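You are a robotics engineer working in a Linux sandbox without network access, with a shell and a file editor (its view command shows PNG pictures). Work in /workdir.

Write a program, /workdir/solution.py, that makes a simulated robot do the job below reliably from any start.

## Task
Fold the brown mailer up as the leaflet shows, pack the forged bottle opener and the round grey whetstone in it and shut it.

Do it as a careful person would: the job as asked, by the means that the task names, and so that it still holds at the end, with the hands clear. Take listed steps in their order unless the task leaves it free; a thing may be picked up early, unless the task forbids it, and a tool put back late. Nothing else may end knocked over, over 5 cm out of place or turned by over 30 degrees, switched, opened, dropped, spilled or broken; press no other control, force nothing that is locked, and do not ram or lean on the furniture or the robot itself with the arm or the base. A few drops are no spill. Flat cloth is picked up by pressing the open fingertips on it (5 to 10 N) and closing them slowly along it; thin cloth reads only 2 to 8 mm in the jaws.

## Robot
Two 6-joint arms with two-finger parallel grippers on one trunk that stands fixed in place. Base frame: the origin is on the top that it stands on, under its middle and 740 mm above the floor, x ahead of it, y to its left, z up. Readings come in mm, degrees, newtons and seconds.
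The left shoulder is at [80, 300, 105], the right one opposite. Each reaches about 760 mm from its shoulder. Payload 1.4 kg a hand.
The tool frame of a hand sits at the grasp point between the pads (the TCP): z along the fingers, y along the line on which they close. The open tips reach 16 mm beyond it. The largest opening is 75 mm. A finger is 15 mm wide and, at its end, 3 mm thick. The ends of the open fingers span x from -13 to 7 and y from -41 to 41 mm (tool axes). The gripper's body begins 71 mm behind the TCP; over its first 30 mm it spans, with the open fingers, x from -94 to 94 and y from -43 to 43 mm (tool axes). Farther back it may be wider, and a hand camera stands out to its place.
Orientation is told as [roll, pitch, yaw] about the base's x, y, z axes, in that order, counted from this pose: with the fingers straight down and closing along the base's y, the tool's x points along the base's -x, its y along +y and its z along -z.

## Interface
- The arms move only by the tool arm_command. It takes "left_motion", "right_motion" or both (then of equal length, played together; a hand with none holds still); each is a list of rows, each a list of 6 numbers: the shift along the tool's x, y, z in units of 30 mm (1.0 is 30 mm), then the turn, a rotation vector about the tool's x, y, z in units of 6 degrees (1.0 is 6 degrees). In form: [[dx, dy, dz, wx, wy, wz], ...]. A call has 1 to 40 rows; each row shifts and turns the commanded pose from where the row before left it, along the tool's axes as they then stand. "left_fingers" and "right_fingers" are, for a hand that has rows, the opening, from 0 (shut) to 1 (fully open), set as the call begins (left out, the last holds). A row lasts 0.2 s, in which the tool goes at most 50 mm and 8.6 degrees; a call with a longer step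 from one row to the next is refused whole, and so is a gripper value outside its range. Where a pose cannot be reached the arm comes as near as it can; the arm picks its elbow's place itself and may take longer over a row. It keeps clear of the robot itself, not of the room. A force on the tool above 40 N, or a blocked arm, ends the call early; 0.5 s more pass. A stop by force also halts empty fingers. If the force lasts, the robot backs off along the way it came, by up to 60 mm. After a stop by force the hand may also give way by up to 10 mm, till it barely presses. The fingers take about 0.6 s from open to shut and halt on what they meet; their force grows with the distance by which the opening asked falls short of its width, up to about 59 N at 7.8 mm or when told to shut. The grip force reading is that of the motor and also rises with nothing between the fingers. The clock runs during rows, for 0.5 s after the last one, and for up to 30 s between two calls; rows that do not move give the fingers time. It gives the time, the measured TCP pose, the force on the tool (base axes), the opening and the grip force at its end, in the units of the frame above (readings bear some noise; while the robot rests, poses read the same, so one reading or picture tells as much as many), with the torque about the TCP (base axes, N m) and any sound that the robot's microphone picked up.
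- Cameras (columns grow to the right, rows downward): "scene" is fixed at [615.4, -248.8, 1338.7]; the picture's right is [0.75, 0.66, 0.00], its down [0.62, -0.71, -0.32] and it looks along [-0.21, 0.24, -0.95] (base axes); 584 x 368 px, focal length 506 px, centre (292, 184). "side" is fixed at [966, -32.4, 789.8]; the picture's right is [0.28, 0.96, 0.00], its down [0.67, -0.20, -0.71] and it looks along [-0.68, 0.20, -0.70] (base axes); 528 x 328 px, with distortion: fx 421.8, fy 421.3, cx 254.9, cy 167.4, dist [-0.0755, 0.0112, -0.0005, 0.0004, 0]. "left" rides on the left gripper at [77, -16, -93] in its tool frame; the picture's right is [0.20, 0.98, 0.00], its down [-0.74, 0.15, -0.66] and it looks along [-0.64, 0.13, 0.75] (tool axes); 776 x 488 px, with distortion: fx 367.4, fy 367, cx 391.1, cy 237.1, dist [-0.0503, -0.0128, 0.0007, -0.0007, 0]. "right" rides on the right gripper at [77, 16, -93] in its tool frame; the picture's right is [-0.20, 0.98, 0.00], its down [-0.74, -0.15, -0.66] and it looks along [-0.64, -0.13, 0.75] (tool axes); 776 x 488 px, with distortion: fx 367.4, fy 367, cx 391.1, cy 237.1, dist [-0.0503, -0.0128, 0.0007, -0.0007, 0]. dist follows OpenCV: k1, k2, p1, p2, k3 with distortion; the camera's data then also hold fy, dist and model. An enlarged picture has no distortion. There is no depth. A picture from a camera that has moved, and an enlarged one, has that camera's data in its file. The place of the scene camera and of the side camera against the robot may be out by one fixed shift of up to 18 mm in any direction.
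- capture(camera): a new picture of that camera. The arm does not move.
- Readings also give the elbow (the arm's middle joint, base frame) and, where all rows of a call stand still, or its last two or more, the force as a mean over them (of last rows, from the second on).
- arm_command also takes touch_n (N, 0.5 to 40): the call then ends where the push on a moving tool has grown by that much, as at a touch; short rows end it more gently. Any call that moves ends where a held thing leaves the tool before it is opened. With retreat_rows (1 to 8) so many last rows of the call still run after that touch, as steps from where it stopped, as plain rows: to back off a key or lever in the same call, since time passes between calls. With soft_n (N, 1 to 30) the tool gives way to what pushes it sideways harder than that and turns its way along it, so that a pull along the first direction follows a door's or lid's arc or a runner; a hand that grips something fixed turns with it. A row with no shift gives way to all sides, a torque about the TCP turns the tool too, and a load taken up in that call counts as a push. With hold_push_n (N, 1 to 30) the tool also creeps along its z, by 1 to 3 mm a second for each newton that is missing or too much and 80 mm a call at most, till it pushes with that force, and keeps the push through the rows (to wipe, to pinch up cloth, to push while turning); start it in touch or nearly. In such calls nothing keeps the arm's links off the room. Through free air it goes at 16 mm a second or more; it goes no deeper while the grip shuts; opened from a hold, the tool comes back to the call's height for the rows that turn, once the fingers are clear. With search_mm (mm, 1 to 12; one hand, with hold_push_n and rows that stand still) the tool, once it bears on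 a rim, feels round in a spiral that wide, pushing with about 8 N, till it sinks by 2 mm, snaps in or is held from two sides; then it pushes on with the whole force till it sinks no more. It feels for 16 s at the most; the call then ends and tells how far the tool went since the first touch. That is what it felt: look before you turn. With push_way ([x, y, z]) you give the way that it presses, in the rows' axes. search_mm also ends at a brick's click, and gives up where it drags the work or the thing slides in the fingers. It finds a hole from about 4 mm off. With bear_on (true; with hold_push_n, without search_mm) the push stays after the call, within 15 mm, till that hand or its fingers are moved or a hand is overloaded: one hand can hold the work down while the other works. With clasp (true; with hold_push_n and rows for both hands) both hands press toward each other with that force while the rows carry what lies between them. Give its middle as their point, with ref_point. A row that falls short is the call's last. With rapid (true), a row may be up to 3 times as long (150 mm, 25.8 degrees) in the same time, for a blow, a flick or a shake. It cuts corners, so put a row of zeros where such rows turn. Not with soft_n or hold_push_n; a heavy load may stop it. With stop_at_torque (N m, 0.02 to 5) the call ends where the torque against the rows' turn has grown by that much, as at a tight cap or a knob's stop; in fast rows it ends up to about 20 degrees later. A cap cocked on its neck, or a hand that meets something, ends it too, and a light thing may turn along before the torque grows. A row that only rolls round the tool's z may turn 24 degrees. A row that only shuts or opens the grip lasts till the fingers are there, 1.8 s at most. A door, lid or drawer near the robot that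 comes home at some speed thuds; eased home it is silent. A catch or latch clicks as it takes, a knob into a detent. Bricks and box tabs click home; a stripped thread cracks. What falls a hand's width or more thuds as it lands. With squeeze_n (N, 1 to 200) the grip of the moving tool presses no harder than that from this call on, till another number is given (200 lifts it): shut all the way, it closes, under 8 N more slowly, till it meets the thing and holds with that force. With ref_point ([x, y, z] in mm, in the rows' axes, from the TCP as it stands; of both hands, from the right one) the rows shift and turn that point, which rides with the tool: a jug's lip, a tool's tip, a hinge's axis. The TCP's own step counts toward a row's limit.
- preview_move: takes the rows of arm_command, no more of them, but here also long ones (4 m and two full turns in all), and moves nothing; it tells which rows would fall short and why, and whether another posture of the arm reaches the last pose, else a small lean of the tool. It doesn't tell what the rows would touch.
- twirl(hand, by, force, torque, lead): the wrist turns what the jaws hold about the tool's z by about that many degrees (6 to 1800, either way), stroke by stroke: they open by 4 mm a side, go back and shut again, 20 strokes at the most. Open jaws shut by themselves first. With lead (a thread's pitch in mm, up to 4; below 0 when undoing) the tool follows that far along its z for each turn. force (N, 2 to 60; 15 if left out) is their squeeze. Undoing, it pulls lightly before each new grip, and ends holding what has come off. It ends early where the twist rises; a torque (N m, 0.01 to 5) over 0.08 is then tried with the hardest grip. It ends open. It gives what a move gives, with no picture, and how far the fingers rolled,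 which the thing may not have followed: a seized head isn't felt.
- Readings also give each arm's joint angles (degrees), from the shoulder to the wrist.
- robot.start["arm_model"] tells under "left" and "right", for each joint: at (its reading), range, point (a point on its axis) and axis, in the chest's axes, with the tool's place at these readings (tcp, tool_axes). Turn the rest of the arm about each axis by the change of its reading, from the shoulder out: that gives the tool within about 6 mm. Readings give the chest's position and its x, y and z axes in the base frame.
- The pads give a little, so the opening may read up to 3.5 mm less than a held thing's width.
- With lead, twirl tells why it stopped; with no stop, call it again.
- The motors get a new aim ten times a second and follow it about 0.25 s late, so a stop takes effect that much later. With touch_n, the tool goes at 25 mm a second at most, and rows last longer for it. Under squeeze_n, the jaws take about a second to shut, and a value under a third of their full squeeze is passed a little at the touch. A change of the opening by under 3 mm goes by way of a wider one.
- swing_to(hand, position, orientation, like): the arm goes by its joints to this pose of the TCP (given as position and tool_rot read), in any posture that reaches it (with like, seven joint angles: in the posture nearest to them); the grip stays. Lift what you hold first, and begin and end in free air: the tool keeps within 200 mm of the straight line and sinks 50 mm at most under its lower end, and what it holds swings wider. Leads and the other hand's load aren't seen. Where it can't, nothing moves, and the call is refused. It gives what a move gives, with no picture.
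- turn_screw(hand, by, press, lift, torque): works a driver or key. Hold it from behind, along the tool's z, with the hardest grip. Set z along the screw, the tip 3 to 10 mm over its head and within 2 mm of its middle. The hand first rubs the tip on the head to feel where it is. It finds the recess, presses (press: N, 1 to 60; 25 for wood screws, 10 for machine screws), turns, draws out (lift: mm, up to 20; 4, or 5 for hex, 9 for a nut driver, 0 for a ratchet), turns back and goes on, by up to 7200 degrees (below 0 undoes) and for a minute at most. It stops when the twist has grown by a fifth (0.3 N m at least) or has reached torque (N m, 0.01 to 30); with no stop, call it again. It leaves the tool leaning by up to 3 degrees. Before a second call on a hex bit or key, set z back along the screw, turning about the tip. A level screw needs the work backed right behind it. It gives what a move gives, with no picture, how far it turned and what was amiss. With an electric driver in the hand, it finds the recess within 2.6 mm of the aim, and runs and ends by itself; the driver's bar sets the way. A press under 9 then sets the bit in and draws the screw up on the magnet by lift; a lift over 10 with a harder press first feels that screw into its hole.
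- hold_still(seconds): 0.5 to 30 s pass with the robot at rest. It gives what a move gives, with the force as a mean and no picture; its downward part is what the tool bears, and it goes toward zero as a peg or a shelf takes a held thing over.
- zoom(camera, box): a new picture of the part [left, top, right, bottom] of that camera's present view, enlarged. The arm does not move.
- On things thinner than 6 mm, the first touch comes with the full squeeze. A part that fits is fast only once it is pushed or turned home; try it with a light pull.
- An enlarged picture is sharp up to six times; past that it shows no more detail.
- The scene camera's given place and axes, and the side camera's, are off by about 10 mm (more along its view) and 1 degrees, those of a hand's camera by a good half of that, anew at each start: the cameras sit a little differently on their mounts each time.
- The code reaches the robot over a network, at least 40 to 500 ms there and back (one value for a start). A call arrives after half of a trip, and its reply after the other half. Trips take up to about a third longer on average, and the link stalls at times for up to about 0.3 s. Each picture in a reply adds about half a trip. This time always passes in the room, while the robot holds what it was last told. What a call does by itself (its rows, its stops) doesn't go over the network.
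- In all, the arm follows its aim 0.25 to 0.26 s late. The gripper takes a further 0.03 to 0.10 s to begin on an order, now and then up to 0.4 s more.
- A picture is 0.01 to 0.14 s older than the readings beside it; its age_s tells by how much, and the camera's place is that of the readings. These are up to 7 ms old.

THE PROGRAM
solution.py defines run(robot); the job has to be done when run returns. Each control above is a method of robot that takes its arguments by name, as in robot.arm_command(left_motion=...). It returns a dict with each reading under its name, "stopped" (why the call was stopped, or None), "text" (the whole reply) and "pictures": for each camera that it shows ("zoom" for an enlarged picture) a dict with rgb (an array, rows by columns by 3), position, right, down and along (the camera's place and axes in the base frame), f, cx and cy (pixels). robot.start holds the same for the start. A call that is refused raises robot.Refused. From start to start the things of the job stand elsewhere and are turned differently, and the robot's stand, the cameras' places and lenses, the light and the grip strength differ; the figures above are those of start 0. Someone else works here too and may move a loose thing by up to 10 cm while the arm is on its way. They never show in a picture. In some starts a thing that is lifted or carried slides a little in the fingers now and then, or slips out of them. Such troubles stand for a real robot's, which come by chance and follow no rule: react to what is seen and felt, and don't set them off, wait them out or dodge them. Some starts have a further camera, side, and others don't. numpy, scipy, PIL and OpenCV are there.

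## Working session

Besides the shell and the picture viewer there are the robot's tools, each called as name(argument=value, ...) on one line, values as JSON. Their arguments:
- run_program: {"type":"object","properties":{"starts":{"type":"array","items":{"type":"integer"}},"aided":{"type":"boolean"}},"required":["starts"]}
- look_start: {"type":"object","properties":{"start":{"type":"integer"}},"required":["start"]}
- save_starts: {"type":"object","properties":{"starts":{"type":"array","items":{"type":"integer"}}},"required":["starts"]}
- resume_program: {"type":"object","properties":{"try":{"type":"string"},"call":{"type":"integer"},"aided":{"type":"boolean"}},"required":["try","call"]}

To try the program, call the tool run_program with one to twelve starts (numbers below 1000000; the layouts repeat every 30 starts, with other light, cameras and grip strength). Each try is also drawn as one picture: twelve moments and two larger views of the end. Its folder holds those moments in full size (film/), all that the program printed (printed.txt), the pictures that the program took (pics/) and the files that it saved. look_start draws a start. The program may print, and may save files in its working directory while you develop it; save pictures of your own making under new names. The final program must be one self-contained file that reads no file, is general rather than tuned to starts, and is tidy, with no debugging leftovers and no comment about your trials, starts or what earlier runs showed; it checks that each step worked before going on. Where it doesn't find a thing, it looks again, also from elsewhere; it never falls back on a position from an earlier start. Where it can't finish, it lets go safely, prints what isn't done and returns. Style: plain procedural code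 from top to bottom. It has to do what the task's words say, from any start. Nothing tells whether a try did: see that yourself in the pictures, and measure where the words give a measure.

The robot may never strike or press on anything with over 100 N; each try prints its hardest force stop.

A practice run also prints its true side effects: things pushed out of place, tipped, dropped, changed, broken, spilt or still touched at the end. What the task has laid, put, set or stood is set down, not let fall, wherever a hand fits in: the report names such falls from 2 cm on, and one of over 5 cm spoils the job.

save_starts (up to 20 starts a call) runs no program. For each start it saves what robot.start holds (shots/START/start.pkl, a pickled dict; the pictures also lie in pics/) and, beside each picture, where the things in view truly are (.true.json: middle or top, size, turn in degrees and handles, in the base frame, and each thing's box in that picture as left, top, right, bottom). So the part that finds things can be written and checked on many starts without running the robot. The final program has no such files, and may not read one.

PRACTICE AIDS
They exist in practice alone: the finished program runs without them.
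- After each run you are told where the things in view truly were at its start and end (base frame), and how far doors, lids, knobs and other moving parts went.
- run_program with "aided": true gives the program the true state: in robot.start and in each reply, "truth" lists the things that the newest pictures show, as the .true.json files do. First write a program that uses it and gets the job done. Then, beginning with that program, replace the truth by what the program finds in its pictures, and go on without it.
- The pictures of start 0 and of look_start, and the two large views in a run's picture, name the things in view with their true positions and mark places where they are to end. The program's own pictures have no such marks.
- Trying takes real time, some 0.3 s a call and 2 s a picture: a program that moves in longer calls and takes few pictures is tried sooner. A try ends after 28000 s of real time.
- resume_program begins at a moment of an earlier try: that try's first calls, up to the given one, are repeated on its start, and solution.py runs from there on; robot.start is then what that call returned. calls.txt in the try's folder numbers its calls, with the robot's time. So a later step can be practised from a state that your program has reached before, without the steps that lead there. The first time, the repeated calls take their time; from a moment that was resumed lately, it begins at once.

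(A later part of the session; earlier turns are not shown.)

run_program(starts=[0,3,9,14,16,18,22,26], aided=true)

```text
start 0: the program ran to its end; ended at 320 s after 179 calls; force stops 0; side effects: none; picture: runs/058_start0/film.png
truly, at the start (base frame, mm): brown mailer middle [356.0, 37.0, 2.0], turned 20.0 degrees; forged bottle opener middle [63.0, -116.0, 9.0], turned -3.0 degrees; brown mailer inside top [355.0, 40.0, 3.0], turned 20.0 degrees; round grey whetstone middle [494.0, 295.0, 9.0], turned 43.0 degrees; brown mailer right lid wing middle [402.0, 227.0, 2.0], turned to 0.0 degrees (shut 90.0, open 0.0); brown mailer tuck flap middle [274.0, 261.0, 2.0], turned to -0.0 degrees (shut 90.0, open 0.0); brown mailer lid middle [300.0, 189.0, 2.0], turned to -0.0 degrees (shut 90.0, open 0.0); brown mailer right back ear middle [439.0, 153.0, 2.0], turned to 0.0 degrees (shut 90.0, open 0.0); brown mailer back wall middle [328.0, 114.0, 2.0], turned to -0.0 degrees (shut 90.0, open 0.0); leaflet middle [288.0, 508.0, 133.0], turned 28.0 degrees; brown mailer right outer wall middle [476.0, 81.0, 2.0], turned to -0.0 degrees (shut 90.0, open 0.0); brown mailer right wall top middle [507.0, 92.0, 2.0], turned to 0.0 degrees (shut 90.0, open 0.0); brown mailer right inner wall middle [538.0, 103.0, 2.0], turned to 0.0 degrees (shut 90.0, open 0.0); brown mailer left lid wing middle [198.0, 152.0, 2.0], turned to 0.0 degrees (shut 90.0, open 0.0); brown mailer left front ear middle [274.0, -80.0, 2.0], turned to -0.0 degrees (shut 90.0, open 0.0); brown mailer front wall middle [385.0, -40.0, 2.0], turned to -0.0 degrees (shut 90.0, open 0.0)
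truly, at the end (base frame, mm): brown mailer middle [246.0, 6.0, 2.0], turned -90.0 degrees; forged bottle opener middle [588.0, 405.0, 9.0], turned 9.0 degrees; brown mailer inside top [250.0, 6.0, 3.0], turned -90.0 degrees; round grey whetstone middle [494.0, 295.0, 9.0], turned 43.0 degrees; brown mailer left front ear middle [184.0, 103.0, 37.0], turned to 86.1 degrees (shut 90.0, open 0.0); brown mailer front wall middle [169.0, 7.0, 18.0], turned to 35.4 degrees (shut 90.0, open 0.0); brown mailer right inner wall middle [244.0, -187.0, 2.0], turned to -0.0 degrees (shut 90.0, open 0.0); brown mailer right wall top middle [244.0, -154.0, 2.0], turned to 0.4 degrees (shut 90.0, open 0.0); brown mailer right lid wing middle [326.0, -103.0, 108.0], turned to 0.3 degrees (shut 90.0, open 0.0); brown mailer right outer wall middle [245.0, -122.0, 2.0], turned to 0.1 degrees (shut 90.0, open 0.0); brown mailer right back ear middle [283.0, -93.0, 35.0], turned to 79.9 degrees (shut 90.0, open 0.0); brown mailer right front ear middle [183.0, -91.0, 36.0], turned to 82.8 degrees (shut 90.0, open 0.0); brown mailer left outer wall middle [247.0, 134.0, 2.0], turned to 0.6 degrees (shut 90.0, open 0.0); brown mailer left wall top middle [247.0, 167.0, 2.0], turned to 0.5 degrees (shut 90.0, open 0.0); brown mailer left back ear middle [285.0, 105.0, 35.0], turned to 80.0 degrees (shut 90.0, open 0.0); brown mailer left inner wall middle [247.0, 199.0, 3.0], turned to -0.0 degrees (shut 90.0, open 0.0)
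truly, parts that move: brown mailer right lid wing turns from 90 (shut) to 0 (open) degrees: 0 at the start, 0 to 0.3 on the way, 0.3 at the end; brown mailer tuck flap turns from 90 (shut) to 0 (open) degrees: -0 at the start, -0 to 0.4 on the way, 0.4 at the end; brown mailer lid turns from 90 (shut) to 0 (open) degrees: -0 at the start, -0 to 3 on the way, 0.2 at the end; brown mailer right back ear turns from 90 (shut) to 0 (open) degrees: 0 at the start, -1.2 to 142.3 on the way, 79.9 at the end; brown mailer back wall turns from 90 (shut) to 0 (open) degrees: -0 at the start, -0.1 to 138.2 on the way, 74.5 at the end; brown mailer right outer wall turns from 90 (shut) to 0 (open) degrees: -0 at the start, -2.6 to 0.6 on the way, 0.1 at the end; brown mailer right wall top turns from 90 (shut) to 0 (open) degrees: 0 at the start, 0 to 0.6 on the way, 0.4 at the end; brown mailer right inner wall turns from 90 (shut) to 0 (open) degrees: 0 at the start, 0 to 0.1 on the way, -0 at the end

start 3: the program ran to its end; ended at 374 s after 188 calls; force stops 0; side effects: none; picture: runs/058_start3/film.png
truly, at the start (base frame, mm): brown mailer middle [362.0, 213.0, 2.0], turned 75.0 degrees; forged bottle opener middle [224.0, -74.0, 9.0], turned -151.0 degrees; brown mailer inside top [358.0, 214.0, 3.0], turned 75.0 degrees; round grey whetstone middle [612.0, 291.0, 9.0], turned -126.0 degrees; brown mailer right outer wall middle [396.0, 336.0, 2.0], turned to -0.0 degrees (shut 90.0, open 0.0); brown mailer right front ear middle [471.0, 305.0, 2.0], turned to -0.0 degrees (shut 90.0, open 0.0); brown mailer right wall top middle [404.0, 368.0, 2.0], turned to 0.0 degrees (shut 90.0, open 0.0); brown mailer right back ear middle [315.0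, 348.0, 2.0], turned to 0.0 degrees (shut 90.0, open 0.0); brown mailer right inner wall middle [413.0, 399.0, 2.0], turned to 0.0 degrees (shut 90.0, open 0.0); brown mailer front wall middle [441.0, 191.0, 2.0], turned to -0.0 degrees (shut 90.0, open 0.0); brown mailer back wall middle [282.0, 235.0, 2.0], turned to -0.0 degrees (shut 90.0, open 0.0); brown mailer right lid wing middle [233.0, 361.0, 2.0], turned to 0.0 degrees (shut 90.0, open 0.0); brown mailer lid middle [205.0, 256.0, 2.0], turned to -0.0 degrees (shut 90.0, open 0.0); brown mailer left outer wall middle [328.0, 89.0, 2.0], turned to -0.0 degrees (shut 90.0, open 0.0); brown mailer left front ear middle [408.0, 78.0, 2.0], turned to -0.0 degrees (shut 90.0, open 0.0); brown mailer left back ear middle [253.0, 121.0, 2.0], turned to 0.0 degrees (shut 90.0, open 0.0)
truly, at the end (base frame, mm): brown mailer middle [256.0, 4.0, 2.0], turned -91.0 degrees; forged bottle opener middle [567.0, 438.0, 9.0], turned 15.0 degrees; brown mailer inside top [260.0, 4.0, 3.0], turned -91.0 degrees; round grey whetstone middle [612.0, 291.0, 9.0], turned -126.0 degrees; brown mailer left front ear middle [198.0, 102.0, 37.0], turned to 85.3 degrees (shut 90.0, open 0.0); brown mailer front wall middle [181.0, 6.0, 19.0], turned to 37.2 degrees (shut 90.0, open 0.0); brown mailer right inner wall middle [251.0, -189.0, 2.0], turned to -0.1 degrees (shut 90.0, open 0.0); brown mailer right wall top middle [252.0, -157.0, 2.0], turned to 0.2 degrees (shut 90.0, open 0.0); brown mailer right lid wing middle [337.0, -107.0, 107.0], turned to 0.3 degrees (shut 90.0, open 0.0); brown mailer right outer wall middle [253.0, -124.0, 2.0], turned to 0.1 degrees (shut 90.0, open 0.0); brown mailer right back ear middle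 [293.0, -98.0, 35.0], turned to 75.1 degrees (shut 90.0, open 0.0); brown mailer right front ear middle [193.0, -92.0, 37.0], turned to 82.9 degrees (shut 90.0, open 0.0); brown mailer left outer wall middle [260.0, 132.0, 2.0], turned to 0.4 degrees (shut 90.0, open 0.0); brown mailer left wall top middle [260.0, 165.0, 2.0], turned to 0.4 degrees (shut 90.0, open 0.0); brown mailer left back ear middle [298.0, 103.0, 35.0], turned to 78.3 degrees (shut 90.0, open 0.0); brown mailer left inner wall middle [261.0, 197.0, 3.0], turned to -0.0 degrees (shut 90.0, open 0.0)
truly, parts that move: brown mailer right outer wall turns from 90 (shut) to 0 (open) degrees: -0 at the start, -2.6 to 0.9 on the way, 0.1 at the end; brown mailer right front ear turns from 90 (shut) to 0 (open) degrees: -0 at the start, -0 to 147.2 on the way, 82.9 at the end; brown mailer right wall top turns from 90 (shut) to 0 (open) degrees: 0 at the start, 0 to 0.4 on the way, 0.2 at the end; brown mailer right back ear turns from 90 (shut) to 0 (open) degrees: 0 at the start, -1.2 to 133.8 on the way, 75.1 at the end; brown mailer right inner wall turns from 90 (shut) to 0 (open) degrees: 0 at the start, -0.1 to 0 on the way, -0.1 at the end; brown mailer front wall turns from 90 (shut) to 0 (open) degrees: -0 at the start, -2.1 to 90.4 on the way, 37.2 at the end; brown mailer back wall turns from 90 (shut) to 0 (open) degrees: -0 at the start, -0 to 138.3 on the way, 73.6 at the end; brown mailer right lid wing turns from 90 (shut) to 0 (open) degrees: 0 at the start, 0 to 0.3 on the way, 0.3 at the end

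start 9: the program ran to its end; ended at 356 s after 188 calls; force stops 0; side effects: none; picture: runs/058_start9/film.png
truly, at the start (base frame, mm): brown mailer middle [398.0, 142.0, 2.0], turned 10.0 degrees; forged bottle opener middle [176.0, -64.0, 9.0], turned 61.0 degrees; brown mailer inside top [398.0, 145.0, 3.0], turned 10.0 degrees; round grey whetstone middle [644.0, 386.0, 9.0], turned -168.0 degrees; leaflet middle [269.0, 511.0, 133.0], turned 42.0 degrees; brown mailer tuck flap middle [359.0, 377.0, 2.0], turned to -0.0 degrees (shut 90.0, open 0.0); brown mailer left lid wing middle [264.0, 284.0, 2.0], turned to 0.0 degrees (shut 90.0, open 0.0); brown mailer lid middle [371.0, 302.0, 2.0], turned to -0.0 degrees (shut 90.0, open 0.0); brown mailer left front ear middle [295.0, 42.0, 2.0], turned to -0.0 degrees (shut 90.0, open 0.0); brown mailer front wall middle [412.0, 61.0, 2.0], turned to 0.0 degrees (shut 90.0, open 0.0); brown mailer left back ear middle [269.0, 201.0, 2.0], turned to 0.0 degrees (shut 90.0, open 0.0); brown mailer right front ear middle [528.0, 82.0, 2.0], turned to -0.0 degrees (shut 90.0, open 0.0); brown mailer back wall middle [385.0, 223.0, 2.0], turned to -0.0 degrees (shut 90.0, open 0.0); brown mailer right lid wing middle [478.0, 320.0, 2.0], turned to 0.0 degrees (shut 90.0, open 0.0)
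truly, at the end (base frame, mm): brown mailer middle [233.0, -3.0, 2.0], turned -91.0 degrees; forged bottle opener middle [523.0, 444.0, 9.0], turned -161.0 degrees; brown mailer inside top [237.0, -3.0, 3.0], turned -91.0 degrees; round grey whetstone middle [644.0, 386.0, 9.0], turned -168.0 degrees; brown mailer left front ear middle [155.0, 116.0, 2.0], turned to 0.3 degrees (shut 90.0, open 0.0); brown mailer front wall middle [152.0, -2.0, 2.0], turned to 0.1 degrees (shut 90.0, open 0.0); brown mailer right inner wall middle [230.0, -196.0, 2.0], turned to -0.0 degrees (shut 90.0, open 0.0); brown mailer right wall top middle [231.0, -164.0, 2.0], turned to 0.8 degrees (shut 90.0, open 0.0); brown mailer left outer wall middle [235.0, 125.0, 2.0], turned to 0.0 degrees (shut 90.0, open 0.0); brown mailer right outer wall middle [231.0, -131.0, 2.0], turned to 0.0 degrees (shut 90.0, open 0.0); brown mailer left wall top middle [236.0, 158.0, 2.0], turned to 0.6 degrees (shut 90.0, open 0.0); brown mailer right front ear middle [151.0, -120.0, 2.0], turned to 0.3 degrees (shut 90.0, open 0.0); brown mailer left inner wall middle [236.0, 190.0, 2.0], turned to -0.0 degrees (shut 90.0, open 0.0); brown mailer right back ear middle [312.0, -122.0, 2.0], turned to 0.2 degrees (shut 90.0, open 0.0); brown mailer left back ear middle [316.0, 113.0, 2.0], turned to 0.1 degrees (shut 90.0, open 0.0); brown mailer back wall middle [315.0, -4.0, 2.0], turned to 0.0 degrees (shut 90.0, open 0.0)
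truly, parts that move: brown mailer tuck flap turns from 90 (shut) to 0 (open) degrees: -0 at the start, -0 to 0.4 on the way, 0.4 at the end; brown mailer left lid wing turns from 90 (shut) to 0 (open) degrees: 0 at the start, 0 to 0.4 on the way, 0.3 at the end; brown mailer lid turns from 90 (shut) to 0 (open) degrees: -0 at the start, -0 to -0 on the way, -0 at the end; brown mailer left front ear turns from 90 (shut) to 0 (open) degrees: -0 at the start, -0 to 0.4 on the way, 0.3 at the end; brown mailer front wall turns from 90 (shut) to 0 (open) degrees: 0 at the start, 0 to 0.4 on the way, 0.1 at the end; brown mailer left back ear turns from 90 (shut) to 0 (open) degrees: 0 at the start, -0.1 to 0.4 on the way, 0.1 at the end; brown mailer right front ear turns from 90 (shut) to 0 (open) degrees: -0 at the start, -0 to 0.3 on the way, 0.3 at the end; brown mailer back wall turns from 90 (shut) to 0 (open) degrees: -0 at the start, -0 to -0 on the way, 0 at the end

start 14: the program ran to its end; ended at 29 s after 43 calls; force stops 0; side effects: none; picture: runs/058_start14/film.png
truly, at the start (base frame, mm): brown mailer middle [406.0, 73.0, 2.0], turned 26.0 degrees; forged bottle opener middle [61.0, -53.0, 9.0], turned 45.0 degrees; brown mailer inside top [404.0, 76.0, 3.0], turned 26.0 degrees; round grey whetstone middle [652.0, 276.0, 9.0], turned -3.0 degrees; brown mailer right lid wing middle [433.0, 267.0, 2.0], turned to 0.0 degrees (shut 90.0, open 0.0); brown mailer tuck flap middle [302.0, 288.0, 2.0], turned to -0.0 degrees (shut 90.0, open 0.0); brown mailer lid middle [335.0, 219.0, 2.0], turned to -0.0 degrees (shut 90.0, open 0.0); brown mailer right back ear middle [477.0, 197.0, 2.0], turned to 0.0 degrees (shut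 90.0, open 0.0); brown mailer back wall middle [370.0, 147.0, 2.0], turned to -0.0 degrees (shut 90.0, open 0.0); brown mailer left lid wing middle [238.0, 172.0, 2.0], turned to 0.0 degrees (shut 90.0, open 0.0); brown mailer right outer wall middle [521.0, 128.0, 2.0], turned to -0.0 degrees (shut 90.0, open 0.0); brown mailer right wall top middle [551.0, 143.0, 2.0], turned to 0.0 degrees (shut 90.0, open 0.0); brown mailer right inner wall middle [580.0, 157.0, 2.0], turned to 0.0 degrees (shut 90.0, open 0.0); brown mailer left back ear middle [265.0, 94.0, 2.0], turned to 0.0 degrees (shut 90.0, open 0.0); brown mailer left front ear middle [335.0, -51.0, 2.0], turned to -0.0 degrees (shut 90.0, open 0.0); leaflet middle [396.0, 588.0, 133.0], turned 59.0 degrees
truly, at the end (base frame, mm): brown mailer middle [406.0, 73.0, 2.0], turned 26.0 degrees; forged bottle opener middle [61.0, -53.0, 9.0], turned 45.0 degrees; brown mailer inside top [404.0, 76.0, 3.0], turned 26.0 degrees; round grey whetstone middle [652.0, 276.0, 9.0], turned -3.0 degrees; brown mailer left inner wall middle [232.0, -11.0, 2.0], turned to 0.0 degrees (shut 90.0, open 0.0); brown mailer left wall top middle [261.0, 3.0, 2.0], turned to 0.0 degrees (shut 90.0, open 0.0); brown mailer left outer wall middle [291.0, 17.0, 2.0], turned to -0.0 degrees (shut 90.0, open 0.0); brown mailer left back ear middle [265.0, 94.0, 2.0], turned to 0.0 degrees (shut 90.0, open 0.0); brown mailer left front ear middle [335.0, -51.0, 2.0], turned to -0.0 degrees (shut 90.0, open 0.0); brown mailer left lid wing middle [238.0, 172.0, 2.0], turned to 0.0 degrees (shut 90.0, open 0.0); brown mailer back wall middle [370.0, 147.0, 2.0], turned to -0.0 degrees (shut 90.0, open 0.0); brown mailer front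 wall middle [442.0, -1.0, 2.0], turned to -0.0 degrees (shut 90.0, open 0.0); brown mailer lid middle [335.0, 219.0, 2.0], turned to -0.0 degrees (shut 90.0, open 0.0); brown mailer tuck flap middle [302.0, 288.0, 2.0], turned to -0.0 degrees (shut 90.0, open 0.0)
truly, parts that move: brown mailer right lid wing turns from 90 (shut) to 0 (open) degrees: 0 at the start, 0 to 0 on the way, 0 at the end; brown mailer tuck flap turns from 90 (shut) to 0 (open) degrees: -0 at the start, -0 to -0 on the way, -0 at the end; brown mailer lid turns from 90 (shut) to 0 (open) degrees: -0 at the start, -0 to -0 on the way, -0 at the end; brown mailer right back ear turns from 90 (shut) to 0 (open) degrees: 0 at the start, 0 to 0 on the way, 0 at the end; brown mailer back wall turns from 90 (shut) to 0 (open) degrees: -0 at the start, -0 to -0 on the way, -0 at the end; brown mailer left lid wing turns from 90 (shut) to 0 (open) degrees: 0 at the start, 0 to 0 on the way, 0 at the end; brown mailer right outer wall turns from 90 (shut) to 0 (open) degrees: -0 at the start, -0 to -0 on the way, -0 at the end; brown mailer right wall top turns from 90 (shut) to 0 (open) degrees: 0 at the start, 0 to 0 on the way, 0 at the end

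start 16: the program ran to its end; ended at 284 s after 172 calls; force stops 0; side effects: post box front is still touched; picture: runs/058_start16/film.png
truly, at the start (base frame, mm): brown mailer middle [193.0, 226.0, 2.0], turned 93.0 degrees; forged bottle opener middle [180.0, -188.0, 9.0], turned -104.0 degrees; brown mailer inside top [189.0, 226.0, 3.0], turned 93.0 degrees; round grey whetstone middle [81.0, 469.0, 9.0], turned 105.0 degrees; brown mailer front wall middle [275.0, 230.0, 2.0], turned to -0.0 degrees (shut 90.0, open 0.0); brown mailer right front ear middle [268.0, 348.0, 2.0], turned to -0.0 degrees (shut 90.0, open 0.0); brown mailer left front ear middle [280.0, 112.0, 2.0], turned to -0.0 degrees (shut 90.0, open 0.0); brown mailer right outer wall middle [187.0, 354.0, 2.0], turned to -0.0 degrees (shut 90.0, open 0.0); brown mailer right wall top middle [186.0, 387.0, 2.0], turned to 0.0 degrees (shut 90.0, open 0.0); brown mailer right inner wall middle [184.0, 419.0, 2.0], turned to 0.0 degrees (shut 90.0, open 0.0); brown mailer left outer wall middle [200.0, 98.0, 2.0], turned to -0.0 degrees (shut 90.0, open 0.0); brown mailer right back ear middle [107.0, 340.0, 2.0], turned to 0.0 degrees (shut 90.0, open 0.0); brown mailer back wall middle [111.0, 222.0, 2.0], turned to -0.0 degrees (shut 90.0, open 0.0); brown mailer left wall top middle [201.0, 65.0, 2.0], turned to 0.0 degrees (shut 90.0, open 0.0); brown mailer left inner wall middle [203.0, 33.0, 2.0], turned to 0.0 degrees (shut 90.0, open 0.0); brown mailer left back ear middle [119.0, 104.0, 2.0], turned to 0.0 degrees (shut 90.0, open 0.0)
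truly, at the end (base frame, mm): brown mailer middle [300.0, 1.0, 38.0], turned -92.0 degrees; forged bottle opener middle [217.0, 556.0, 9.0], turned 56.0 degrees; brown mailer inside top [298.0, 1.0, 34.0], turned -92.0 degrees; round grey whetstone middle [81.0, 469.0, 9.0], turned 105.0 degrees; brown mailer front wall middle [359.0, -1.0, 95.0], turned to -3.3 degrees (shut 90.0, open 0.0); brown mailer right front ear middle [354.0, -118.0, 94.0], turned to 0.3 degrees (shut 90.0, open 0.0); brown mailer lid middle [372.0, -1.0, 2.0], turned to 0.5 degrees (shut 90.0, open 0.0); brown mailer right lid wing middle [368.0, -110.0, 2.0], turned to 0.1 degrees (shut 90.0, open 0.0); brown mailer left inner wall middle [306.0, 194.0, 39.0], turned to 0.0 degrees (shut 90.0, open 0.0); brown mailer tuck flap middle [448.0, -4.0, 2.0], turned to 0.3 degrees (shut 90.0, open 0.0); brown mailer right outer wall middle [295.0, -127.0, 38.0], turned to -1.2 degrees (shut 90.0, open 0.0); brown mailer back wall middle [291.0, 2.0, 2.0], turned to 136.5 degrees (shut 90.0, open 0.0); brown mailer left wall top middle [305.0, 162.0, 39.0], turned to 0.3 degrees (shut 90.0, open 0.0); brown mailer left front ear middle [362.0, 117.0, 94.0], turned to 0.2 degrees (shut 90.0, open 0.0); brown mailer right wall top middle [294.0, -159.0, 39.0], turned to 0.3 degrees (shut 90.0, open 0.0); brown mailer left lid wing middle [376.0, 107.0, 2.0], turned to 0.3 degrees (shut 90.0, open 0.0)
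truly, parts that move: brown mailer front wall turns from 90 (shut) to 0 (open) degrees: -0 at the start, -3.4 to 90 on the way, -3.3 at the end; brown mailer right front ear turns from 90 (shut) to 0 (open) degrees: -0 at the start, -0 to 0.4 on the way, 0.3 at the end; brown mailer left front ear turns from 90 (shut) to 0 (open) degrees: -0 at the start, -0 to 0.2 on the way, 0.2 at the end; brown mailer right outer wall turns from 90 (shut) to 0 (open) degrees: -0 at the start, -1.2 to 0.7 on the way, -1.2 at the end; brown mailer right wall top turns from 90 (shut) to 0 (open) degrees: 0 at the start, 0 to 0.3 on the way, 0.3 at the end; brown mailer right inner wall turns from 90 (shut) to 0 (open) degrees: 0 at the start, 0 to 0 on the way, 0 at the end; brown mailer left outer wall turns from 90 (shut) to 0 (open) degrees: -0 at the start, -0.2 to 1.5 on the way, -0.2 at the end; brown mailer right back ear turns from 90 (shut) to 0 (open) degrees: 0 at the start, -0.2 to 0.5 on the way, -0.2 at the end

start 18: the program ran to its end; ended at 191 s after 126 calls; force stops 1, the hardest at 40 N; side effects: post box is still touched; post box front is still touched; picture: runs/058_start18/film.png
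truly, at the start (base frame, mm): brown mailer middle [133.0, -148.0, 2.0], turned 7.0 degrees; forged bottle opener middle [215.0, -399.0, 9.0], turned -2.0 degrees; brown mailer inside top [132.0, -145.0, 3.0], turned 7.0 degrees; round grey whetstone middle [150.0, 164.0, 9.0], turned -168.0 degrees; brown mailer front wall middle [143.0, -230.0, 2.0], turned to -0.0 degrees (shut 90.0, open 0.0); brown mailer right lid wing middle [220.0, 26.0, 2.0], turned to 0.0 degrees (shut 90.0, open 0.0); brown mailer left front ear middle [25.0, -243.0, 2.0], turned to -0.0 degrees (shut 90.0, open 0.0); brown mailer right front ear middle [259.0, -214.0, 2.0], turned to -0.0 degrees (shut 90.0, open 0.0); brown mailer tuck flap middle [103.0, 89.0, 2.0], turned to -0.0 degrees (shut 90.0, open 0.0); brown mailer right back ear middle [240.0, -54.0, 2.0], turned to 0.0 degrees (shut 90.0, open 0.0); brown mailer lid middle [113.0, 13.0, 2.0], turned to -0.0 degrees (shut 90.0, open 0.0); brown mailer left outer wall middle [5.0, -164.0, 2.0], turned to -0.0 degrees (shut 90.0, open 0.0); brown mailer left wall top middle [-27.0, -168.0, 2.0], turned to 0.0 degrees (shut 90.0, open 0.0); brown mailer right outer wall middle [260.0, -133.0, 2.0], turned to -0.0 degrees (shut 90.0, open 0.0); brown mailer right inner wall middle [324.0, -125.0, 2.0], turned to -0.0 degrees (shut 90.0, open 0.0); brown mailer left inner wall middle [-59.0, -172.0, 2.0], turned to 0.0 degrees (shut 90.0, open 0.0)
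truly, at the end (base frame, mm): brown mailer middle [238.0, 7.0, 2.0], turned -93.0 degrees; forged bottle opener middle [215.0, -399.0, 9.0], turned -2.0 degrees; brown mailer inside top [242.0, 6.0, 3.0], turned -93.0 degrees; round grey whetstone middle [214.0, -542.0, 9.0], turned 4.0 degrees; brown mailer front wall middle [180.0, 10.0, 30.0], turned to 79.2 degrees (shut 90.0, open 0.0); brown mailer back wall middle [320.0, 2.0, 2.0], turned to 0.0 degrees (shut 90.0, open 0.0); brown mailer right front ear middle [174.0, -108.0, 29.0], turned to 0.2 degrees (shut 90.0, open 0.0); brown mailer left outer wall middle [244.0, 134.0, 2.0], turned to 0.3 degrees (shut 90.0, open 0.0); brown mailer left back ear middle [324.0, 120.0, 2.0], turned to 0.2 degrees (shut 90.0, open 0.0); brown mailer right outer wall middle [231.0, -121.0, 2.0], turned to 0.1 degrees (shut 90.0, open 0.0); brown mailer left front ear middle [186.0, 127.0, 29.0], turned to 0.1 degrees (shut 90.0, open 0.0); brown mailer lid middle [400.0, -2.0, 1.0], turned to -0.5 degrees (shut 90.0, open 0.0); brown mailer left wall top middle [246.0, 167.0, 2.0], turned to 0.2 degrees (shut 90.0, open 0.0); brown mailer right back ear middle [312.0, -115.0, 2.0], turned to 0.3 degrees (shut 90.0, open 0.0); brown mailer right wall top middle [229.0, -154.0, 2.0], turned to 0.4 degrees (shut 90.0, open 0.0); brown mailer left lid wing middle [406.0, 106.0, 1.0], turned to 0.1 degrees (shut 90.0, open 0.0)
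truly, parts that move: brown mailer front wall turns from 90 (shut) to 0 (open) degrees: -0 at the start, -0 to 79.2 on the way, 79.2 at the end; brown mailer right lid wing turns from 90 (shut) to 0 (open) degrees: 0 at the start, 0 to 0.3 on the way, 0.3 at the end; brown mailer left front ear turns from 90 (shut) to 0 (open) degrees: -0 at the start, -0 to 0.1 on the way, 0.1 at the end; brown mailer right front ear turns from 90 (shut) to 0 (open) degrees: -0 at the start, -0 to 0.2 on the way, 0.2 at the end; brown mailer tuck flap turns from 90 (shut) to 0 (open) degrees: -0 at the start, -0 to 0.3 on the way, 0.3 at the end; brown mailer right back ear turns from 90 (shut) to 0 (open) degrees: 0 at the start, 0 to 0.3 on the way, 0.3 at the end; brown mailer lid turns from 90 (shut) to 0 (open) degrees: -0 at the start, -0.6 to -0 on the way, -0.5 at the end; brown mailer left outer wall turns from 90 (shut) to 0 (open) degrees: -0 at the start, -0 to 0.3 on the way, 0.3 at the end

start 22: the program ran to its end; ended at 396 s after 179 calls; force stops 0; side effects: none; picture: runs/058_start22/film.png
truly, at the start (base frame, mm): brown mailer middle [405.0, 160.0, 2.0], turned 46.0 degrees; forged bottle opener middle [181.0, -115.0, 9.0], turned -111.0 degrees; brown mailer inside top [402.0, 163.0, 3.0], turned 46.0 degrees; round grey whetstone middle [496.0, 382.0, 9.0], turned 129.0 degrees; brown mailer right back ear middle [430.0, 301.0, 2.0], turned to 0.0 degrees (shut 90.0, open 0.0); brown mailer right lid wing middle [364.0, 351.0, 2.0], turned to 0.0 degrees (shut 90.0, open 0.0); brown mailer back wall middle [346.0, 217.0, 2.0], turned to -0.0 degrees (shut 90.0, open 0.0); brown mailer right outer wall middle [494.0, 251.0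, 2.0], turned to -0.0 degrees (shut 90.0, open 0.0); brown mailer lid middle [289.0, 274.0, 2.0], turned to -0.0 degrees (shut 90.0, open 0.0); brown mailer right wall top middle [517.0, 275.0, 2.0], turned to 0.0 degrees (shut 90.0, open 0.0); brown mailer right inner wall middle [540.0, 298.0, 2.0], turned to 0.0 degrees (shut 90.0, open 0.0); brown mailer tuck flap middle [234.0, 327.0, 2.0], turned to -0.0 degrees (shut 90.0, open 0.0); brown mailer right front ear middle [545.0, 188.0, 2.0], turned to -0.0 degrees (shut 90.0, open 0.0); brown mailer front wall middle [463.0, 103.0, 2.0], turned to -0.0 degrees (shut 90.0, open 0.0); brown mailer left lid wing middle [212.0, 196.0, 2.0], turned to 0.0 degrees (shut 90.0, open 0.0); brown mailer left back ear middle [265.0, 132.0, 2.0], turned to 0.0 degrees (shut 90.0, open 0.0)
truly, at the end (base frame, mm): brown mailer middle [254.0, 11.0, 2.0], turned -92.0 degrees; forged bottle opener middle [581.0, 468.0, 9.0], turned 17.0 degrees; brown mailer inside top [258.0, 11.0, 3.0], turned -92.0 degrees; round grey whetstone middle [496.0, 382.0, 9.0], turned 129.0 degrees; brown mailer left front ear middle [196.0, 110.0, 37.0], turned to 82.7 degrees (shut 90.0, open 0.0); brown mailer front wall middle [179.0, 13.0, 19.0], turned to 37.4 degrees (shut 90.0, open 0.0); brown mailer right inner wall middle [249.0, -182.0, 2.0], turned to -0.1 degrees (shut 90.0, open 0.0); brown mailer right wall top middle [250.0, -150.0, 2.0], turned to 0.5 degrees (shut 90.0, open 0.0); brown mailer right outer wall middle [251.0, -117.0, 2.0], turned to 0.1 degrees (shut 90.0, open 0.0); brown mailer right lid wing middle [338.0, -100.0, 106.0], turned to 0.3 degrees (shut 90.0, open 0.0); brown mailer right front ear middle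 [190.0, -86.0, 37.0], turned to 80.2 degrees (shut 90.0, open 0.0); brown mailer right back ear middle [291.0, -88.0, 35.0], turned to 82.0 degrees (shut 90.0, open 0.0); brown mailer left outer wall middle [258.0, 139.0, 2.0], turned to 0.5 degrees (shut 90.0, open 0.0); brown mailer left wall top middle [259.0, 172.0, 2.0], turned to 0.3 degrees (shut 90.0, open 0.0); brown mailer left back ear middle [297.0, 107.0, 35.0], turned to 84.7 degrees (shut 90.0, open 0.0); brown mailer left inner wall middle [260.0, 204.0, 3.0], turned to -0.0 degrees (shut 90.0, open 0.0)
truly, parts that move: brown mailer right back ear turns from 90 (shut) to 0 (open) degrees: 0 at the start, -0.8 to 145.3 on the way, 82 at the end; brown mailer right lid wing turns from 90 (shut) to 0 (open) degrees: 0 at the start, 0 to 0.4 on the way, 0.3 at the end; brown mailer back wall turns from 90 (shut) to 0 (open) degrees: -0 at the start, -0.1 to 138 on the way, 71.5 at the end; brown mailer right outer wall turns from 90 (shut) to 0 (open) degrees: -0 at the start, -2.7 to 0.4 on the way, 0.1 at the end; brown mailer lid turns from 90 (shut) to 0 (open) degrees: -0 at the start, -0.1 to 2.2 on the way, 0.4 at the end; brown mailer right wall top turns from 90 (shut) to 0 (open) degrees: 0 at the start, 0 to 0.9 on the way, 0.5 at the end; brown mailer right inner wall turns from 90 (shut) to 0 (open) degrees: 0 at the start, -0.1 to 0 on the way, -0.1 at the end; brown mailer tuck flap turns from 90 (shut) to 0 (open) degrees: -0 at the start, -0 to 0.4 on the way, 0.3 at the end

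start 26: the program ran to its end; ended at 314 s after 174 calls; force stops 0; side effects: none; picture: runs/058_start26/film.png
truly, at the start (base frame, mm): brown mailer middle [181.0, 28.0, 2.0], turned 66.0 degrees; forged bottle opener middle [218.0, -428.0, 9.0], turned -115.0 degrees; brown mailer inside top [177.0, 30.0, 3.0], turned 66.0 degrees; round grey whetstone middle [204.0, 360.0, 9.0], turned 132.0 degrees; brown mailer right inner wall middle [260.0, 204.0, 2.0], turned to 0.0 degrees (shut 90.0, open 0.0); brown mailer right wall top middle [247.0, 175.0, 2.0], turned to 0.0 degrees (shut 90.0, open 0.0); brown mailer right front ear middle [302.0, 103.0, 2.0], turned to -0.0 degrees (shut 90.0, open 0.0); brown mailer right outer wall middle [233.0, 145.0, 2.0], turned to -0.0 degrees (shut 90.0, open 0.0); brown mailer right back ear middle [155.0, 169.0, 2.0], turned to 0.0 degrees (shut 90.0, open 0.0); brown mailer front wall middle [255.0, -5.0, 2.0], turned to -0.0 degrees (shut 90.0, open 0.0); brown mailer right lid wing middle [77.0, 194.0, 2.0], turned to 0.0 degrees (shut 90.0, open 0.0); brown mailer left front ear middle [206.0, -112.0, 2.0], turned to -0.0 degrees (shut 90.0, open 0.0); brown mailer left inner wall middle [101.0, -148.0, 2.0], turned to 0.0 degrees (shut 90.0, open 0.0); brown mailer back wall middle [106.0, 62.0, 2.0], turned to -0.0 degrees (shut 90.0, open 0.0); brown mailer left wall top middle [115.0, -118.0, 2.0], turned to 0.0 degrees (shut 90.0, open 0.0); brown mailer left outer wall middle [128.0, -89.0, 2.0], turned to -0.0 degrees (shut 90.0, open 0.0)
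truly, at the end (base frame, mm): brown mailer middle [257.0, 8.0, 2.0], turned -89.0 degrees; forged bottle opener middle [218.0, -428.0, 9.0], turned -115.0 degrees; brown mailer inside top [261.0, 8.0, 3.0], turned -89.0 degrees; round grey whetstone middle [204.0, 360.0, 9.0], turned 132.0 degrees; brown mailer left front ear middle [193.0, 105.0, 36.0], turned to 82.8 degrees (shut 90.0, open 0.0); brown mailer front wall middle [180.0, 7.0, 18.0], turned to 35.0 degrees (shut 90.0, open 0.0); brown mailer right inner wall middle [260.0, -185.0, 2.0], turned to -0.1 degrees (shut 90.0, open 0.0); brown mailer right wall top middle [259.0, -152.0, 2.0], turned to 0.4 degrees (shut 90.0, open 0.0); brown mailer right lid wing middle [339.0, -99.0, 108.0], turned to 0.3 degrees (shut 90.0, open 0.0); brown mailer right outer wall middle [259.0, -120.0, 2.0], turned to 0.1 degrees (shut 90.0, open 0.0); brown mailer right front ear middle [196.0, -90.0, 36.0], turned to 83.6 degrees (shut 90.0, open 0.0); brown mailer right back ear middle [296.0, -90.0, 35.0], turned to 79.2 degrees (shut 90.0, open 0.0); brown mailer left outer wall middle [255.0, 136.0, 2.0], turned to 0.5 degrees (shut 90.0, open 0.0); brown mailer left wall top middle [254.0, 169.0, 2.0], turned to 0.3 degrees (shut 90.0, open 0.0); brown mailer left back ear middle [293.0, 109.0, 35.0], turned to 77.8 degrees (shut 90.0, open 0.0); brown mailer left inner wall middle [254.0, 201.0, 3.0], turned to -0.0 degrees (shut 90.0, open 0.0)
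truly, parts that move: brown mailer right inner wall turns from 90 (shut) to 0 (open) degrees: 0 at the start, -0.1 to 0 on the way, -0.1 at the end; brown mailer right wall top turns from 90 (shut) to 0 (open) degrees: 0 at the start, 0 to 0.7 on the way, 0.4 at the end; brown mailer right front ear turns from 90 (shut) to 0 (open) degrees: -0 at the start, -0 to 148.7 on the way, 83.6 at the end; brown mailer right outer wall turns from 90 (shut) to 0 (open) degrees: -0 at the start, -2.4 to 0.5 on the way, 0.1 at the end; brown mailer right back ear turns from 90 (shut) to 0 (open) degrees: 0 at the start, -4.2 to 141.2 on the way, 79.2 at the end; brown mailer front wall turns from 90 (shut) to 0 (open) degrees: -0 at the start, -11.5 to 90.6 on the way, 35 at the end; brown mailer right lid wing turns from 90 (shut) to 0 (open) degrees: 0 at the start, 0 to 0.3 on the way, 0.3 at the end; brown mailer left front ear turns from 90 (shut) to 0 (open) degrees: -0 at the start, -0 to 147.1 on the way, 82.8 at the end
```

```bash
cd /workdir; for d in runs/058_*; do echo "== $d"; grep -E "DONE|REMARK|FAILED|Stuck|Error|park|grasp |near|leaflet" $d/log.txt | sed -E 's/np.float64//; s/ \| box.*//; s/\{.scene.*//' | cut -c1-150 | tr '\n' ';' | sed 's/  */ /g'; echo; done
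```

```text
== runs/058_start0
 leaflet [330. 430. 28.] 0.7988130548170634 ; grasp bottle opener ('left', 8, 180, 25, 0); near [ 68. -120. 355.] 0.63725513 [ 72. -116. 0.]; park [ 590. 410. -348.3] 38.70525589102567;DONE prepare #28 t44;DONE place_mailer #73 t97;nearer #126 t174 R [ 22 -82 36] w2 off [-3 8 3];DONE raise_walls #146 t239;DONE turn_ears_in #176 t315; REMARK 179 ["left hand out of reach, approached as far as the arm can: row 1 (row 1: the arm would meet the robot's body; short by 10.0 mm and 1.0 ; raise Stuck("a move was stopped: %s" % (reply["stopped"] or "out of reach"));<run_path>.Stuck: a move was stopped: out of reach;
== runs/058_start14
 leaflet [480. 560. 64.] 0.7000989369551341 ; grasp bottle opener ('left', 8, 0, 25, 20); near [ 64. -50. 45.] 0.73453075 [ 72. -44. 45.]; REMARK 43 ["left hand out of reach, approached as far as the arm can: row 3 (row 3: the arm would meet the robot's body; short by 3.0 mm and 1.0 de; raise Stuck("a move was stopped: %s" % (reply["stopped"] or "out of reach"));<run_path>.Stuck: a move was stopped: out of reach;
== runs/058_start16
 leaflet [-100. 300. 76.] 0.92781161904335 ; grasp bottle opener ('left', 8, 180, 32, 0); near [ 178. -202. 260.] 0.5476927 [ 184. -184. 255.]; park [ 220. 560. -301.6] 80.0;DONE prepare #39 t72;DONE place_mailer #111 t174;nearer #164 t266 R [ 23 -82 34] w2 off [-2 8 0]; raise Stuck("the %s arm cannot reach its way" % hand);<run_path>.Stuck: the right arm cannot reach its way;
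== runs/058_start18
 leaflet [-120. -10. 84.] 0.7753981535491489 ; grasp whetstone ('right', 0, (-50.17551084304321), 25, 0); near [146. 166. 0.] 0.7611752 [144. 168. 0.]; park [ 210. -550. 171.1] 56.524758424985265;DONE prepare #28 t51;DONE place_mailer #75 t109; REMARK 126 ['stops so far: 1, the hardest at 40 N', 'stopped in row 3 (left hand): the force on the tool passed its limit at 40 N (the readings are; raise Stuck("a move was stopped: %s" % (reply["stopped"] or "out of reach"));<run_path>.Stuck: a move was stopped: stopped in row 3 (left hand): the force on the tool passed its limit at 40 N (the readings are from after the st;
== runs/058_start22
 leaflet [330. 470. 28.] 0.7771290328389121 ; grasp bottle opener ('left', 8, 180, 25, 0); near [ 176. -120. 250.] 0.66068465 [ 188. -120. 250.]; park [ 590. 470. -342.2] 20.267921233738775;DONE prepare #28 t54;DONE place_mailer #73 t127;nearer #126 t228 R [ 22 -80 35] w3 off [-3 10 2];DONE raise_walls #146 t300;DONE turn_ears_in #176 t390; REMARK 179 ["left hand out of reach, approached as far as the arm can: row 1 (row 1: the arm would meet the robot's body; short by 8.0 mm and 1.0 d; raise Stuck("a move was stopped: %s" % (reply["stopped"] or "out of reach"));<run_path>.Stuck: a move was stopped: out of reach;
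== runs/058_start26
 leaflet [-140. 60. 88.] 0.7636352518626621 ;DONE prepare #14 t21;DONE place_mailer #68 t86;nearer #121 t167 R [ 21 -80 36] w3 off [-4 10 3];DONE raise_walls #141 t233;DONE turn_ears_in #171 t310; REMARK 174 ["left hand out of reach, approached as far as the arm can: row 1 (row 1: the arm would meet the robot's body; short by 4.0 mm and 0.0 d; raise Stuck("a move was stopped: %s" % (reply["stopped"] or "out of reach"));<run_path>.Stuck: a move was stopped: out of reach;
== runs/058_start3
 leaflet [340. 560. 48.] 0.9402841247831069 ; grasp bottle opener ('left', 8, 180, 25, 0); near [224. -76. 210.] 0.67094344 [224. -68. 210.]; park [ 560. 450. -343.3] 62.66533697213981;DONE prepare #28 t53;DONE place_mailer #82 t127;nearer #135 t216 R [ 22 -81 37] w3 off [-3 9 4];DONE raise_walls #155 t285;DONE turn_ears_in #185 t369; REMARK 188 ["left hand out of reach, approached as far as the arm can: row 1 (row 1: the arm would meet the robot's body; short by 10.0 mm and 1.0 ; raise Stuck("a move was stopped: %s" % (reply["stopped"] or "out of reach"));<run_path>.Stuck: a move was stopped: out of reach;
== runs/058_start9
 leaflet [320. 450. 40.] 0.726189873871349 ; grasp bottle opener ('left', 8, 0, 25, 0); near [172. -64. 60.] 0.8154959 [172. -52. 60.]; park [ 520. 460. -160.8] 30.89707750611808;DONE prepare #28 t47;DONE place_mailer #82 t113;nearer #135 t201 R [ 30 -90 27] w0 off [ 5 0 -6]; look left 137 FAILED; look left 149 FAILED; look right 153 FAILED;DONE raise_walls #155 t268; look left 157 FAILED; look right 160 FAILED; look right 163 FAILED; look right 165 FAILED; look right 172 FAILED; look left 175 FAILED; look left 178 FAILED; look left 180 FAILED;DONE turn_ears_in #185 t351; look left 187 FAILED; REMARK 188 ["left hand out of reach, approached as far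 as the arm can: row 2 (row 2: the arm would meet the robot's body; short by 10.0 mm and 0.0 ; raise Stuck("a move was stopped: %s" % (reply["stopped"] or "out of reach"));<run_path>.Stuck: a move was stopped: out of reach;
```

```bash
cd /workdir; grep -n "raise_front\|grasp_front" dev/*.py | cut -c1-170; for r in 035 037; do grep -E "^(gripped|nearer|over|flat|free|front|ear|MARK)" runs/${r}_start26/log.txt | cut -c1-140; done; echo; for s in 26 9 16 18; do echo == $s; sed -n '/DONE place_mailer/,/DONE raise_walls/p' runs/058_start$s/log.txt | grep -vE "^ +(File|raise|rolled|landed|pinched)|^    |MARK" | sed -E 's/ chg \[[^]]*\]//; s/ dq \[[^]]*\]//; s/ ~[a-z+-]+=[-0-9]+//g' | cut -c1-120 | head -24; done
```

```text
dev/e17.py:5:    grasp_front(); mark('front'); raise_back(); mark('back')
dev/fold.py:34:def grasp_front():
dev/fold.py:62:def raise_front():
dev/main.py:8:    grasp_front()
over #121 t162 R [ 26.9 163.2  86.6] z [-0.76, -0.47, -0.45] w 2.6 dq [-0.6 -1.2  1.1  0.6 -1.6  1.6] | box [301   0 -92] 38.0 143 outer+=-2
flat #123 t192 R [ 18.6 -48.2  41.6] z [-0.76, -0.04, -0.64] w 2.6 dq [ 0.3 -0.7 -0.3 -1.2  0.  -0.2] | box [209   8 -90] 4.0 3 front=89 bac
free #129 t202 | box [247   3 -89] 2.0 0 front=43 back=71
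free #130 t202 | box [247   3 -89] 2.0 0 front=43 back=71
MARK back 130
over #132 t208 R [22.4 -5.5 34.9] z [-0.52, 0.2, -0.83] w 39.7 dq [ 0.2 -0.4  0.4 -0.2 -1.8  0.2] | box [248   2 -89] 2.0 0 front=135 back=7
front #135 t223 R [ 19.5 -57.8  87.9] z [-0.5, 0.24, -0.83] w 39.6 dq [ 0.1 -0.9  0.9 -0.5  0.2  0.3] | box [248   2 -89] 2.0 0 front ear-=-
MARK walls 135
ear #145 t246 R [156.8 -34.9  51.3] z [-0.71, 0.2, -0.68] w 0.2 dq [-0.3 -0.  -0.2  0.5 -0.2 -1.1] | box [248   2 -88] 2.0 0 front=72 front 
ear #150 t258 R [156.   35.9  52.8] z [-0.81, 0.22, -0.54] w 0.2 dq [-0.3 -0.1 -0.   0.7 -0.  -1. ] | box [248   2 -88] 2.0 0 front=72 front
MARK ears+ 151
ear #160 t282 L [-155.9  -36.2   53.8] z [0.71, 0.2, -0.68] w 0.0 dq [-0.3 -0.2 -0.3  0.6  0.  -0.7] | box [249   4 -89] 2.0 0 front=71 fron
ear #165 t295 L [-155.4   37.3   54.3] z [0.81, 0.22, -0.55] w 0.0 dq [-0.1 -0.4 -0.3  0.8  0.2 -0.5] | box [249   4 -89] 2.0 0 front=71 fro
MARK ears- 166
MARK ears 167

== 26
DONE place_mailer #68 t86 | box [233   4 -91] 2.0 0 
   look right 71 good 660 0.82 box [227.5   4.8 -90.9] front=-0(1)
   look right 73 good 513 0.76 box [227.5   4.7 -90.8] front=-0(1)
   look right 83 good 419 0.82 box [228.2   4.8 -89.9] front=20(1)
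   look right 85 good 423 0.81 box [228.5   5.2 -89.9] front=20(1)
   look right 95 good 332 0.65 box [229.5   4.9 -89.3] front=23(1)
   look right 97 good 334 0.66 box [230.    5.3 -89.3] front=22(1)
   look right 107 good 330 0.64 box [231.1   5.  -88.6] front=24(1)
prised #107 t142 R [ 49 -63  41] w75 off [1 0 0] | box [243   6 -89] 2.0 0 front=23
   look left 110 good 483 0.80 box [235.9   4.  -90.2] 
   look right 113 good 325 0.43 box [237.1   3.7 -89.6] front=23(1)
met #114 t156 R [ 17 -83  16] w40 off [-1  2  0] | box [243   5 -89] 2.0 0 front=23
drawn #115 t158 R [ 16 -70  36] w40 off [ 0  1 -1] | box [243   5 -89] 2.0 0 front=45
drawn #116 t160 R [ 19 -42  54] w40 off [-6 -6  3] | box [244   5 -89] 2.0 0 front=78
gripped #119 t163 R [ 23 -57  35] w3 off [-2  1  2] | box [244   5 -89] 2.0 0 front=80
nearer #121 t167 R [ 21 -80  36] w3 off [-4 10  3] | box [216   5 -90] 2.0 0 front=91
   look left 123 good 555 0.81 box [207.9   5.6 -91.9] 
cranked #125 t176 R [ 23  84 131] w3 off [ -2 -15   1] L [-52  82   3] w0 off [-2  0  1] | box [272   5 -90] 54.0 94 fro
left #126 t180 R [ 25  86 131] w3 off [  0 -12   1] | box [275   4 -90] 54.0 94 front=27 back=94
over #127 t181 R [ 25 114 126] w3 off [ 0 -8  6] | box [289   3 -91] 52.0 106 front=21 back=105
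over #128 t182 R [ 25 141 112] w3 off [ 0 -2  8] | box [303   3 -92] 47.0 122 front=10 back=121
over #129 t183 R [ 25 157  93] w3 off [ 0 -2  5] | box [308   3 -92] 38.0 137 outer+=-2 back=136
over #130 t184 R [ 25 168  86] w3 off [0 2 9] | box [313   3 -92] 38.0 145 outer+=-2 be+=-2 front=-9 back=139 lid=5
flat #132 t215 R [ 15 -47  43] w3 off [-10   3   9] | box [217  13 -90] 5.0 4 front=89 back=71
== 9
DONE place_mailer #82 t113 | box [230  -4 -91] 2.0 0 top+=1
   look right 85 good 722 0.88 box [222.6  -0.7 -90.7] front=-0(1)
   look right 87 good 630 0.84 box [222.5  -0.8 -90.6] front=-0(1)
   look right 97 good 447 0.87 box [221.7  -2.6 -90.2] front=0(1)
   look right 99 good 580 0.79 box [220.9  -3.  -90.4] front=-0(1)
   look right 109 good 448 0.84 box [219.7  -3.4 -90.4] front=0(1)
   look right 111 good 598 0.81 box [219.   -3.8 -90.7] front=-0(1)
   look right 121 good 435 0.84 box [219.   -4.  -90.2] front=0(1)
prised #121 t174 R [ 51 -59  45] w75 off [ 1 -1  0] | box [232  -3 -91] 2.0 0 
   look left 124 good 563 0.86 box [222.1  -3.8 -91.6] 
   look right 127 good 406 0.56 box [222.8  -4.5 -91.5] front=-0(1)
met #128 t188 R [  25 -101    7] w40 off [  2 -10   6] | box [232  -3 -91] 2.0 0 
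drawn #129 t191 R [ 16 -62  45] w40 off [-1  9  7] | box [232  -3 -91] 2.0 0 
drawn #130 t194 R [ 26 -25  57] w40 off [ 1 11  6] | box [232  -3 -91] 2.0 0 
gripped #133 t198 R [ 28 -59  31] w0 off [ 3 -1 -2] | box [232  -3 -91] 2.0 0 
nearer #135 t201 R [ 30 -90  27] w0 off [ 5  0 -6] | box [232  -3 -91] 2.0 0 
   look left 137 FAILED
cranked #139 t210 R [ 38 108 106] w0 off [ 13   9 -24] L [-52  83   1] w0 off [-2  1 -1] | box [232  -3 -91] 2.0 0 
left #140 t214 R [ 38 108 105] w0 off [ 13   9 -25] | box [232  -3 -91] 2.0 0 
over #141 t216 R [ 37 130  95] w0 off [ 12   8 -25] | box [232  -3 -91] 2.0 0 
over #142 t217 R [ 36 148  79] w0 off [ 11   5 -26] | box [232  -3 -91] 2.0 0 
over #143 t218 R [ 35 161  62] w0 off [ 10   2 -26] | box [232  -3 -91] 2.0 0 
over #144 t219 R [ 39 171  42] w0 off [ 14   5 -35] | box [232  -3 -91] 2.0 0 
flat #146 t250 R [ 26 -50  31] w0 off [ 1  0 -2] | box [232  -3 -91] 2.0 0 
== 16
DONE place_mailer #111 t174 | box [226  -1 -88] 2.0 0 
   look right 114 good 724 0.86 box [234.8   2.7 -88.2] front=-0(1)
   look right 116 good 658 0.84 box [234.8   2.6 -88.1] front=-0(1)
   look right 126 good 462 0.80 box [234.6   1.3 -87.7] front=0(1)
   look right 128 good 600 0.80 box [232.8  -0.5 -87.9] front=-0(1)
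   look right 138 good 441 0.79 box [234.5  -0.  -87.7] front=6(1)
   look right 140 good 634 0.83 box [233.9  -0.6 -87.8] front=5(1)
   look right 150 good 427 0.73 box [235.3  -0.5 -87.3] front=21(1)
prised #150 t238 R [ 51 -63  45] w75 off [1 1 0] | box [232   5 -89] 2.0 0 front=21
   look left 153 good 473 0.78 box [236.8   2.9 -89. ] 
   look right 156 good 348 0.43 box [238.5   4.  -88.4] front=20(0)
met #157 t254 R [ 13 -87  13] w40 off [-4 -2  1] | box [232   5 -89] 2.0 0 front=21
drawn #158 t256 R [ 13 -74  34] w40 off [-3 -1  0] | box [232   5 -89] 2.0 0 front=44
drawn #159 t259 R [ 19 -43  54] w40 off [-6 -7  3] | box [232   5 -89] 2.0 0 front=82
gripped #162 t263 R [ 24 -60  32] w2 off [-1 -2 -1] | box [232   5 -89] 2.0 0 front=80
nearer #164 t266 R [ 23 -82  34] w2 off [-2  8  0] | box [206   4 -90] 2.0 1 front=90 back=1
   look left 166 good 440 0.68 box [211.6   5.7 -91.1] 
cranked #168 t276 R [ 24  86 128] w2 off [ -1 -13  -2] L [-52  84   1] w0 off [-2  2 -1] | box [265   5 -90] 54.0 97 fro
left #169 t280 R [ 25  89 129] w2 off [  0 -10  -2] | box [268   3 -91] 54.0 97 front=24 back=97
over #170 t282 R [ 26 118 121] w2 off [ 1 -4  1] | box [283   2 -91] 51.0 112 front=14 back=111
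over #171 t283 R [ 26 147 102] w2 off [ 1  4 -2] | box [297   2 -92] 42.0 130 back=129
over #172 t284 R [ 26 155  92] w2 off [ 1 -2  3] | box [300   1 -92] 38.0 137 front=-3 outer+=-1 back=136
print('    ',things_true(),state['things']); mark('s%d'%(i+1))
<run_path>.Stuck: the right arm cannot reach its way
== 18
DONE place_mailer #75 t109 | box [232   5 -93] 2.0 0 
   look right 78 good 704 0.86 box [228.1   7.2 -92.9] front=-1(1)
   look right 80 good 620 0.82 box [228.1   7.1 -92.9] front=-0(1)
   look right 90 good 405 0.76 box [227.4   6.7 -92.6] front=2(1)
   look right 92 good 589 0.81 box [227.    6.4 -92.8] front=1(1)
   look right 102 good 443 0.83 box [227.    6.3 -92.6] front=12(1)
   look right 104 good 579 0.81 box [227.    6.3 -92.6] front=11(1)
   look right 114 good 392 0.71 box [227.9   6.1 -92. ] front=24(1)
prised #114 t169 R [ 48 -64  43] w75 off [-1  0  0] | box [237   7 -93] 2.0 0 front=24
   look left 117 good 524 0.79 box [236.4   6.3 -94.8] 
   look right 120 good 370 0.50 box [236.2   4.2 -93.9] front=24(1)
met #121 t183 R [ 18 -82  16] w40 off [ 0  2 -1] | box [237   7 -93] 2.0 0 front=24
drawn #122 t185 R [ 17 -69  37] w40 off [1 2 0] | box [237   7 -93] 2.0 0 front=47
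drawn #123 t188 R [ 19 -43  54] w40 off [-6 -6  3] | box [237   7 -93] 2.0 0 front=77

<run_path>.Stuck: a move was stopped: stopped in row 3 (left hand): the force on the tool passed its limit at 40 N (the 
```

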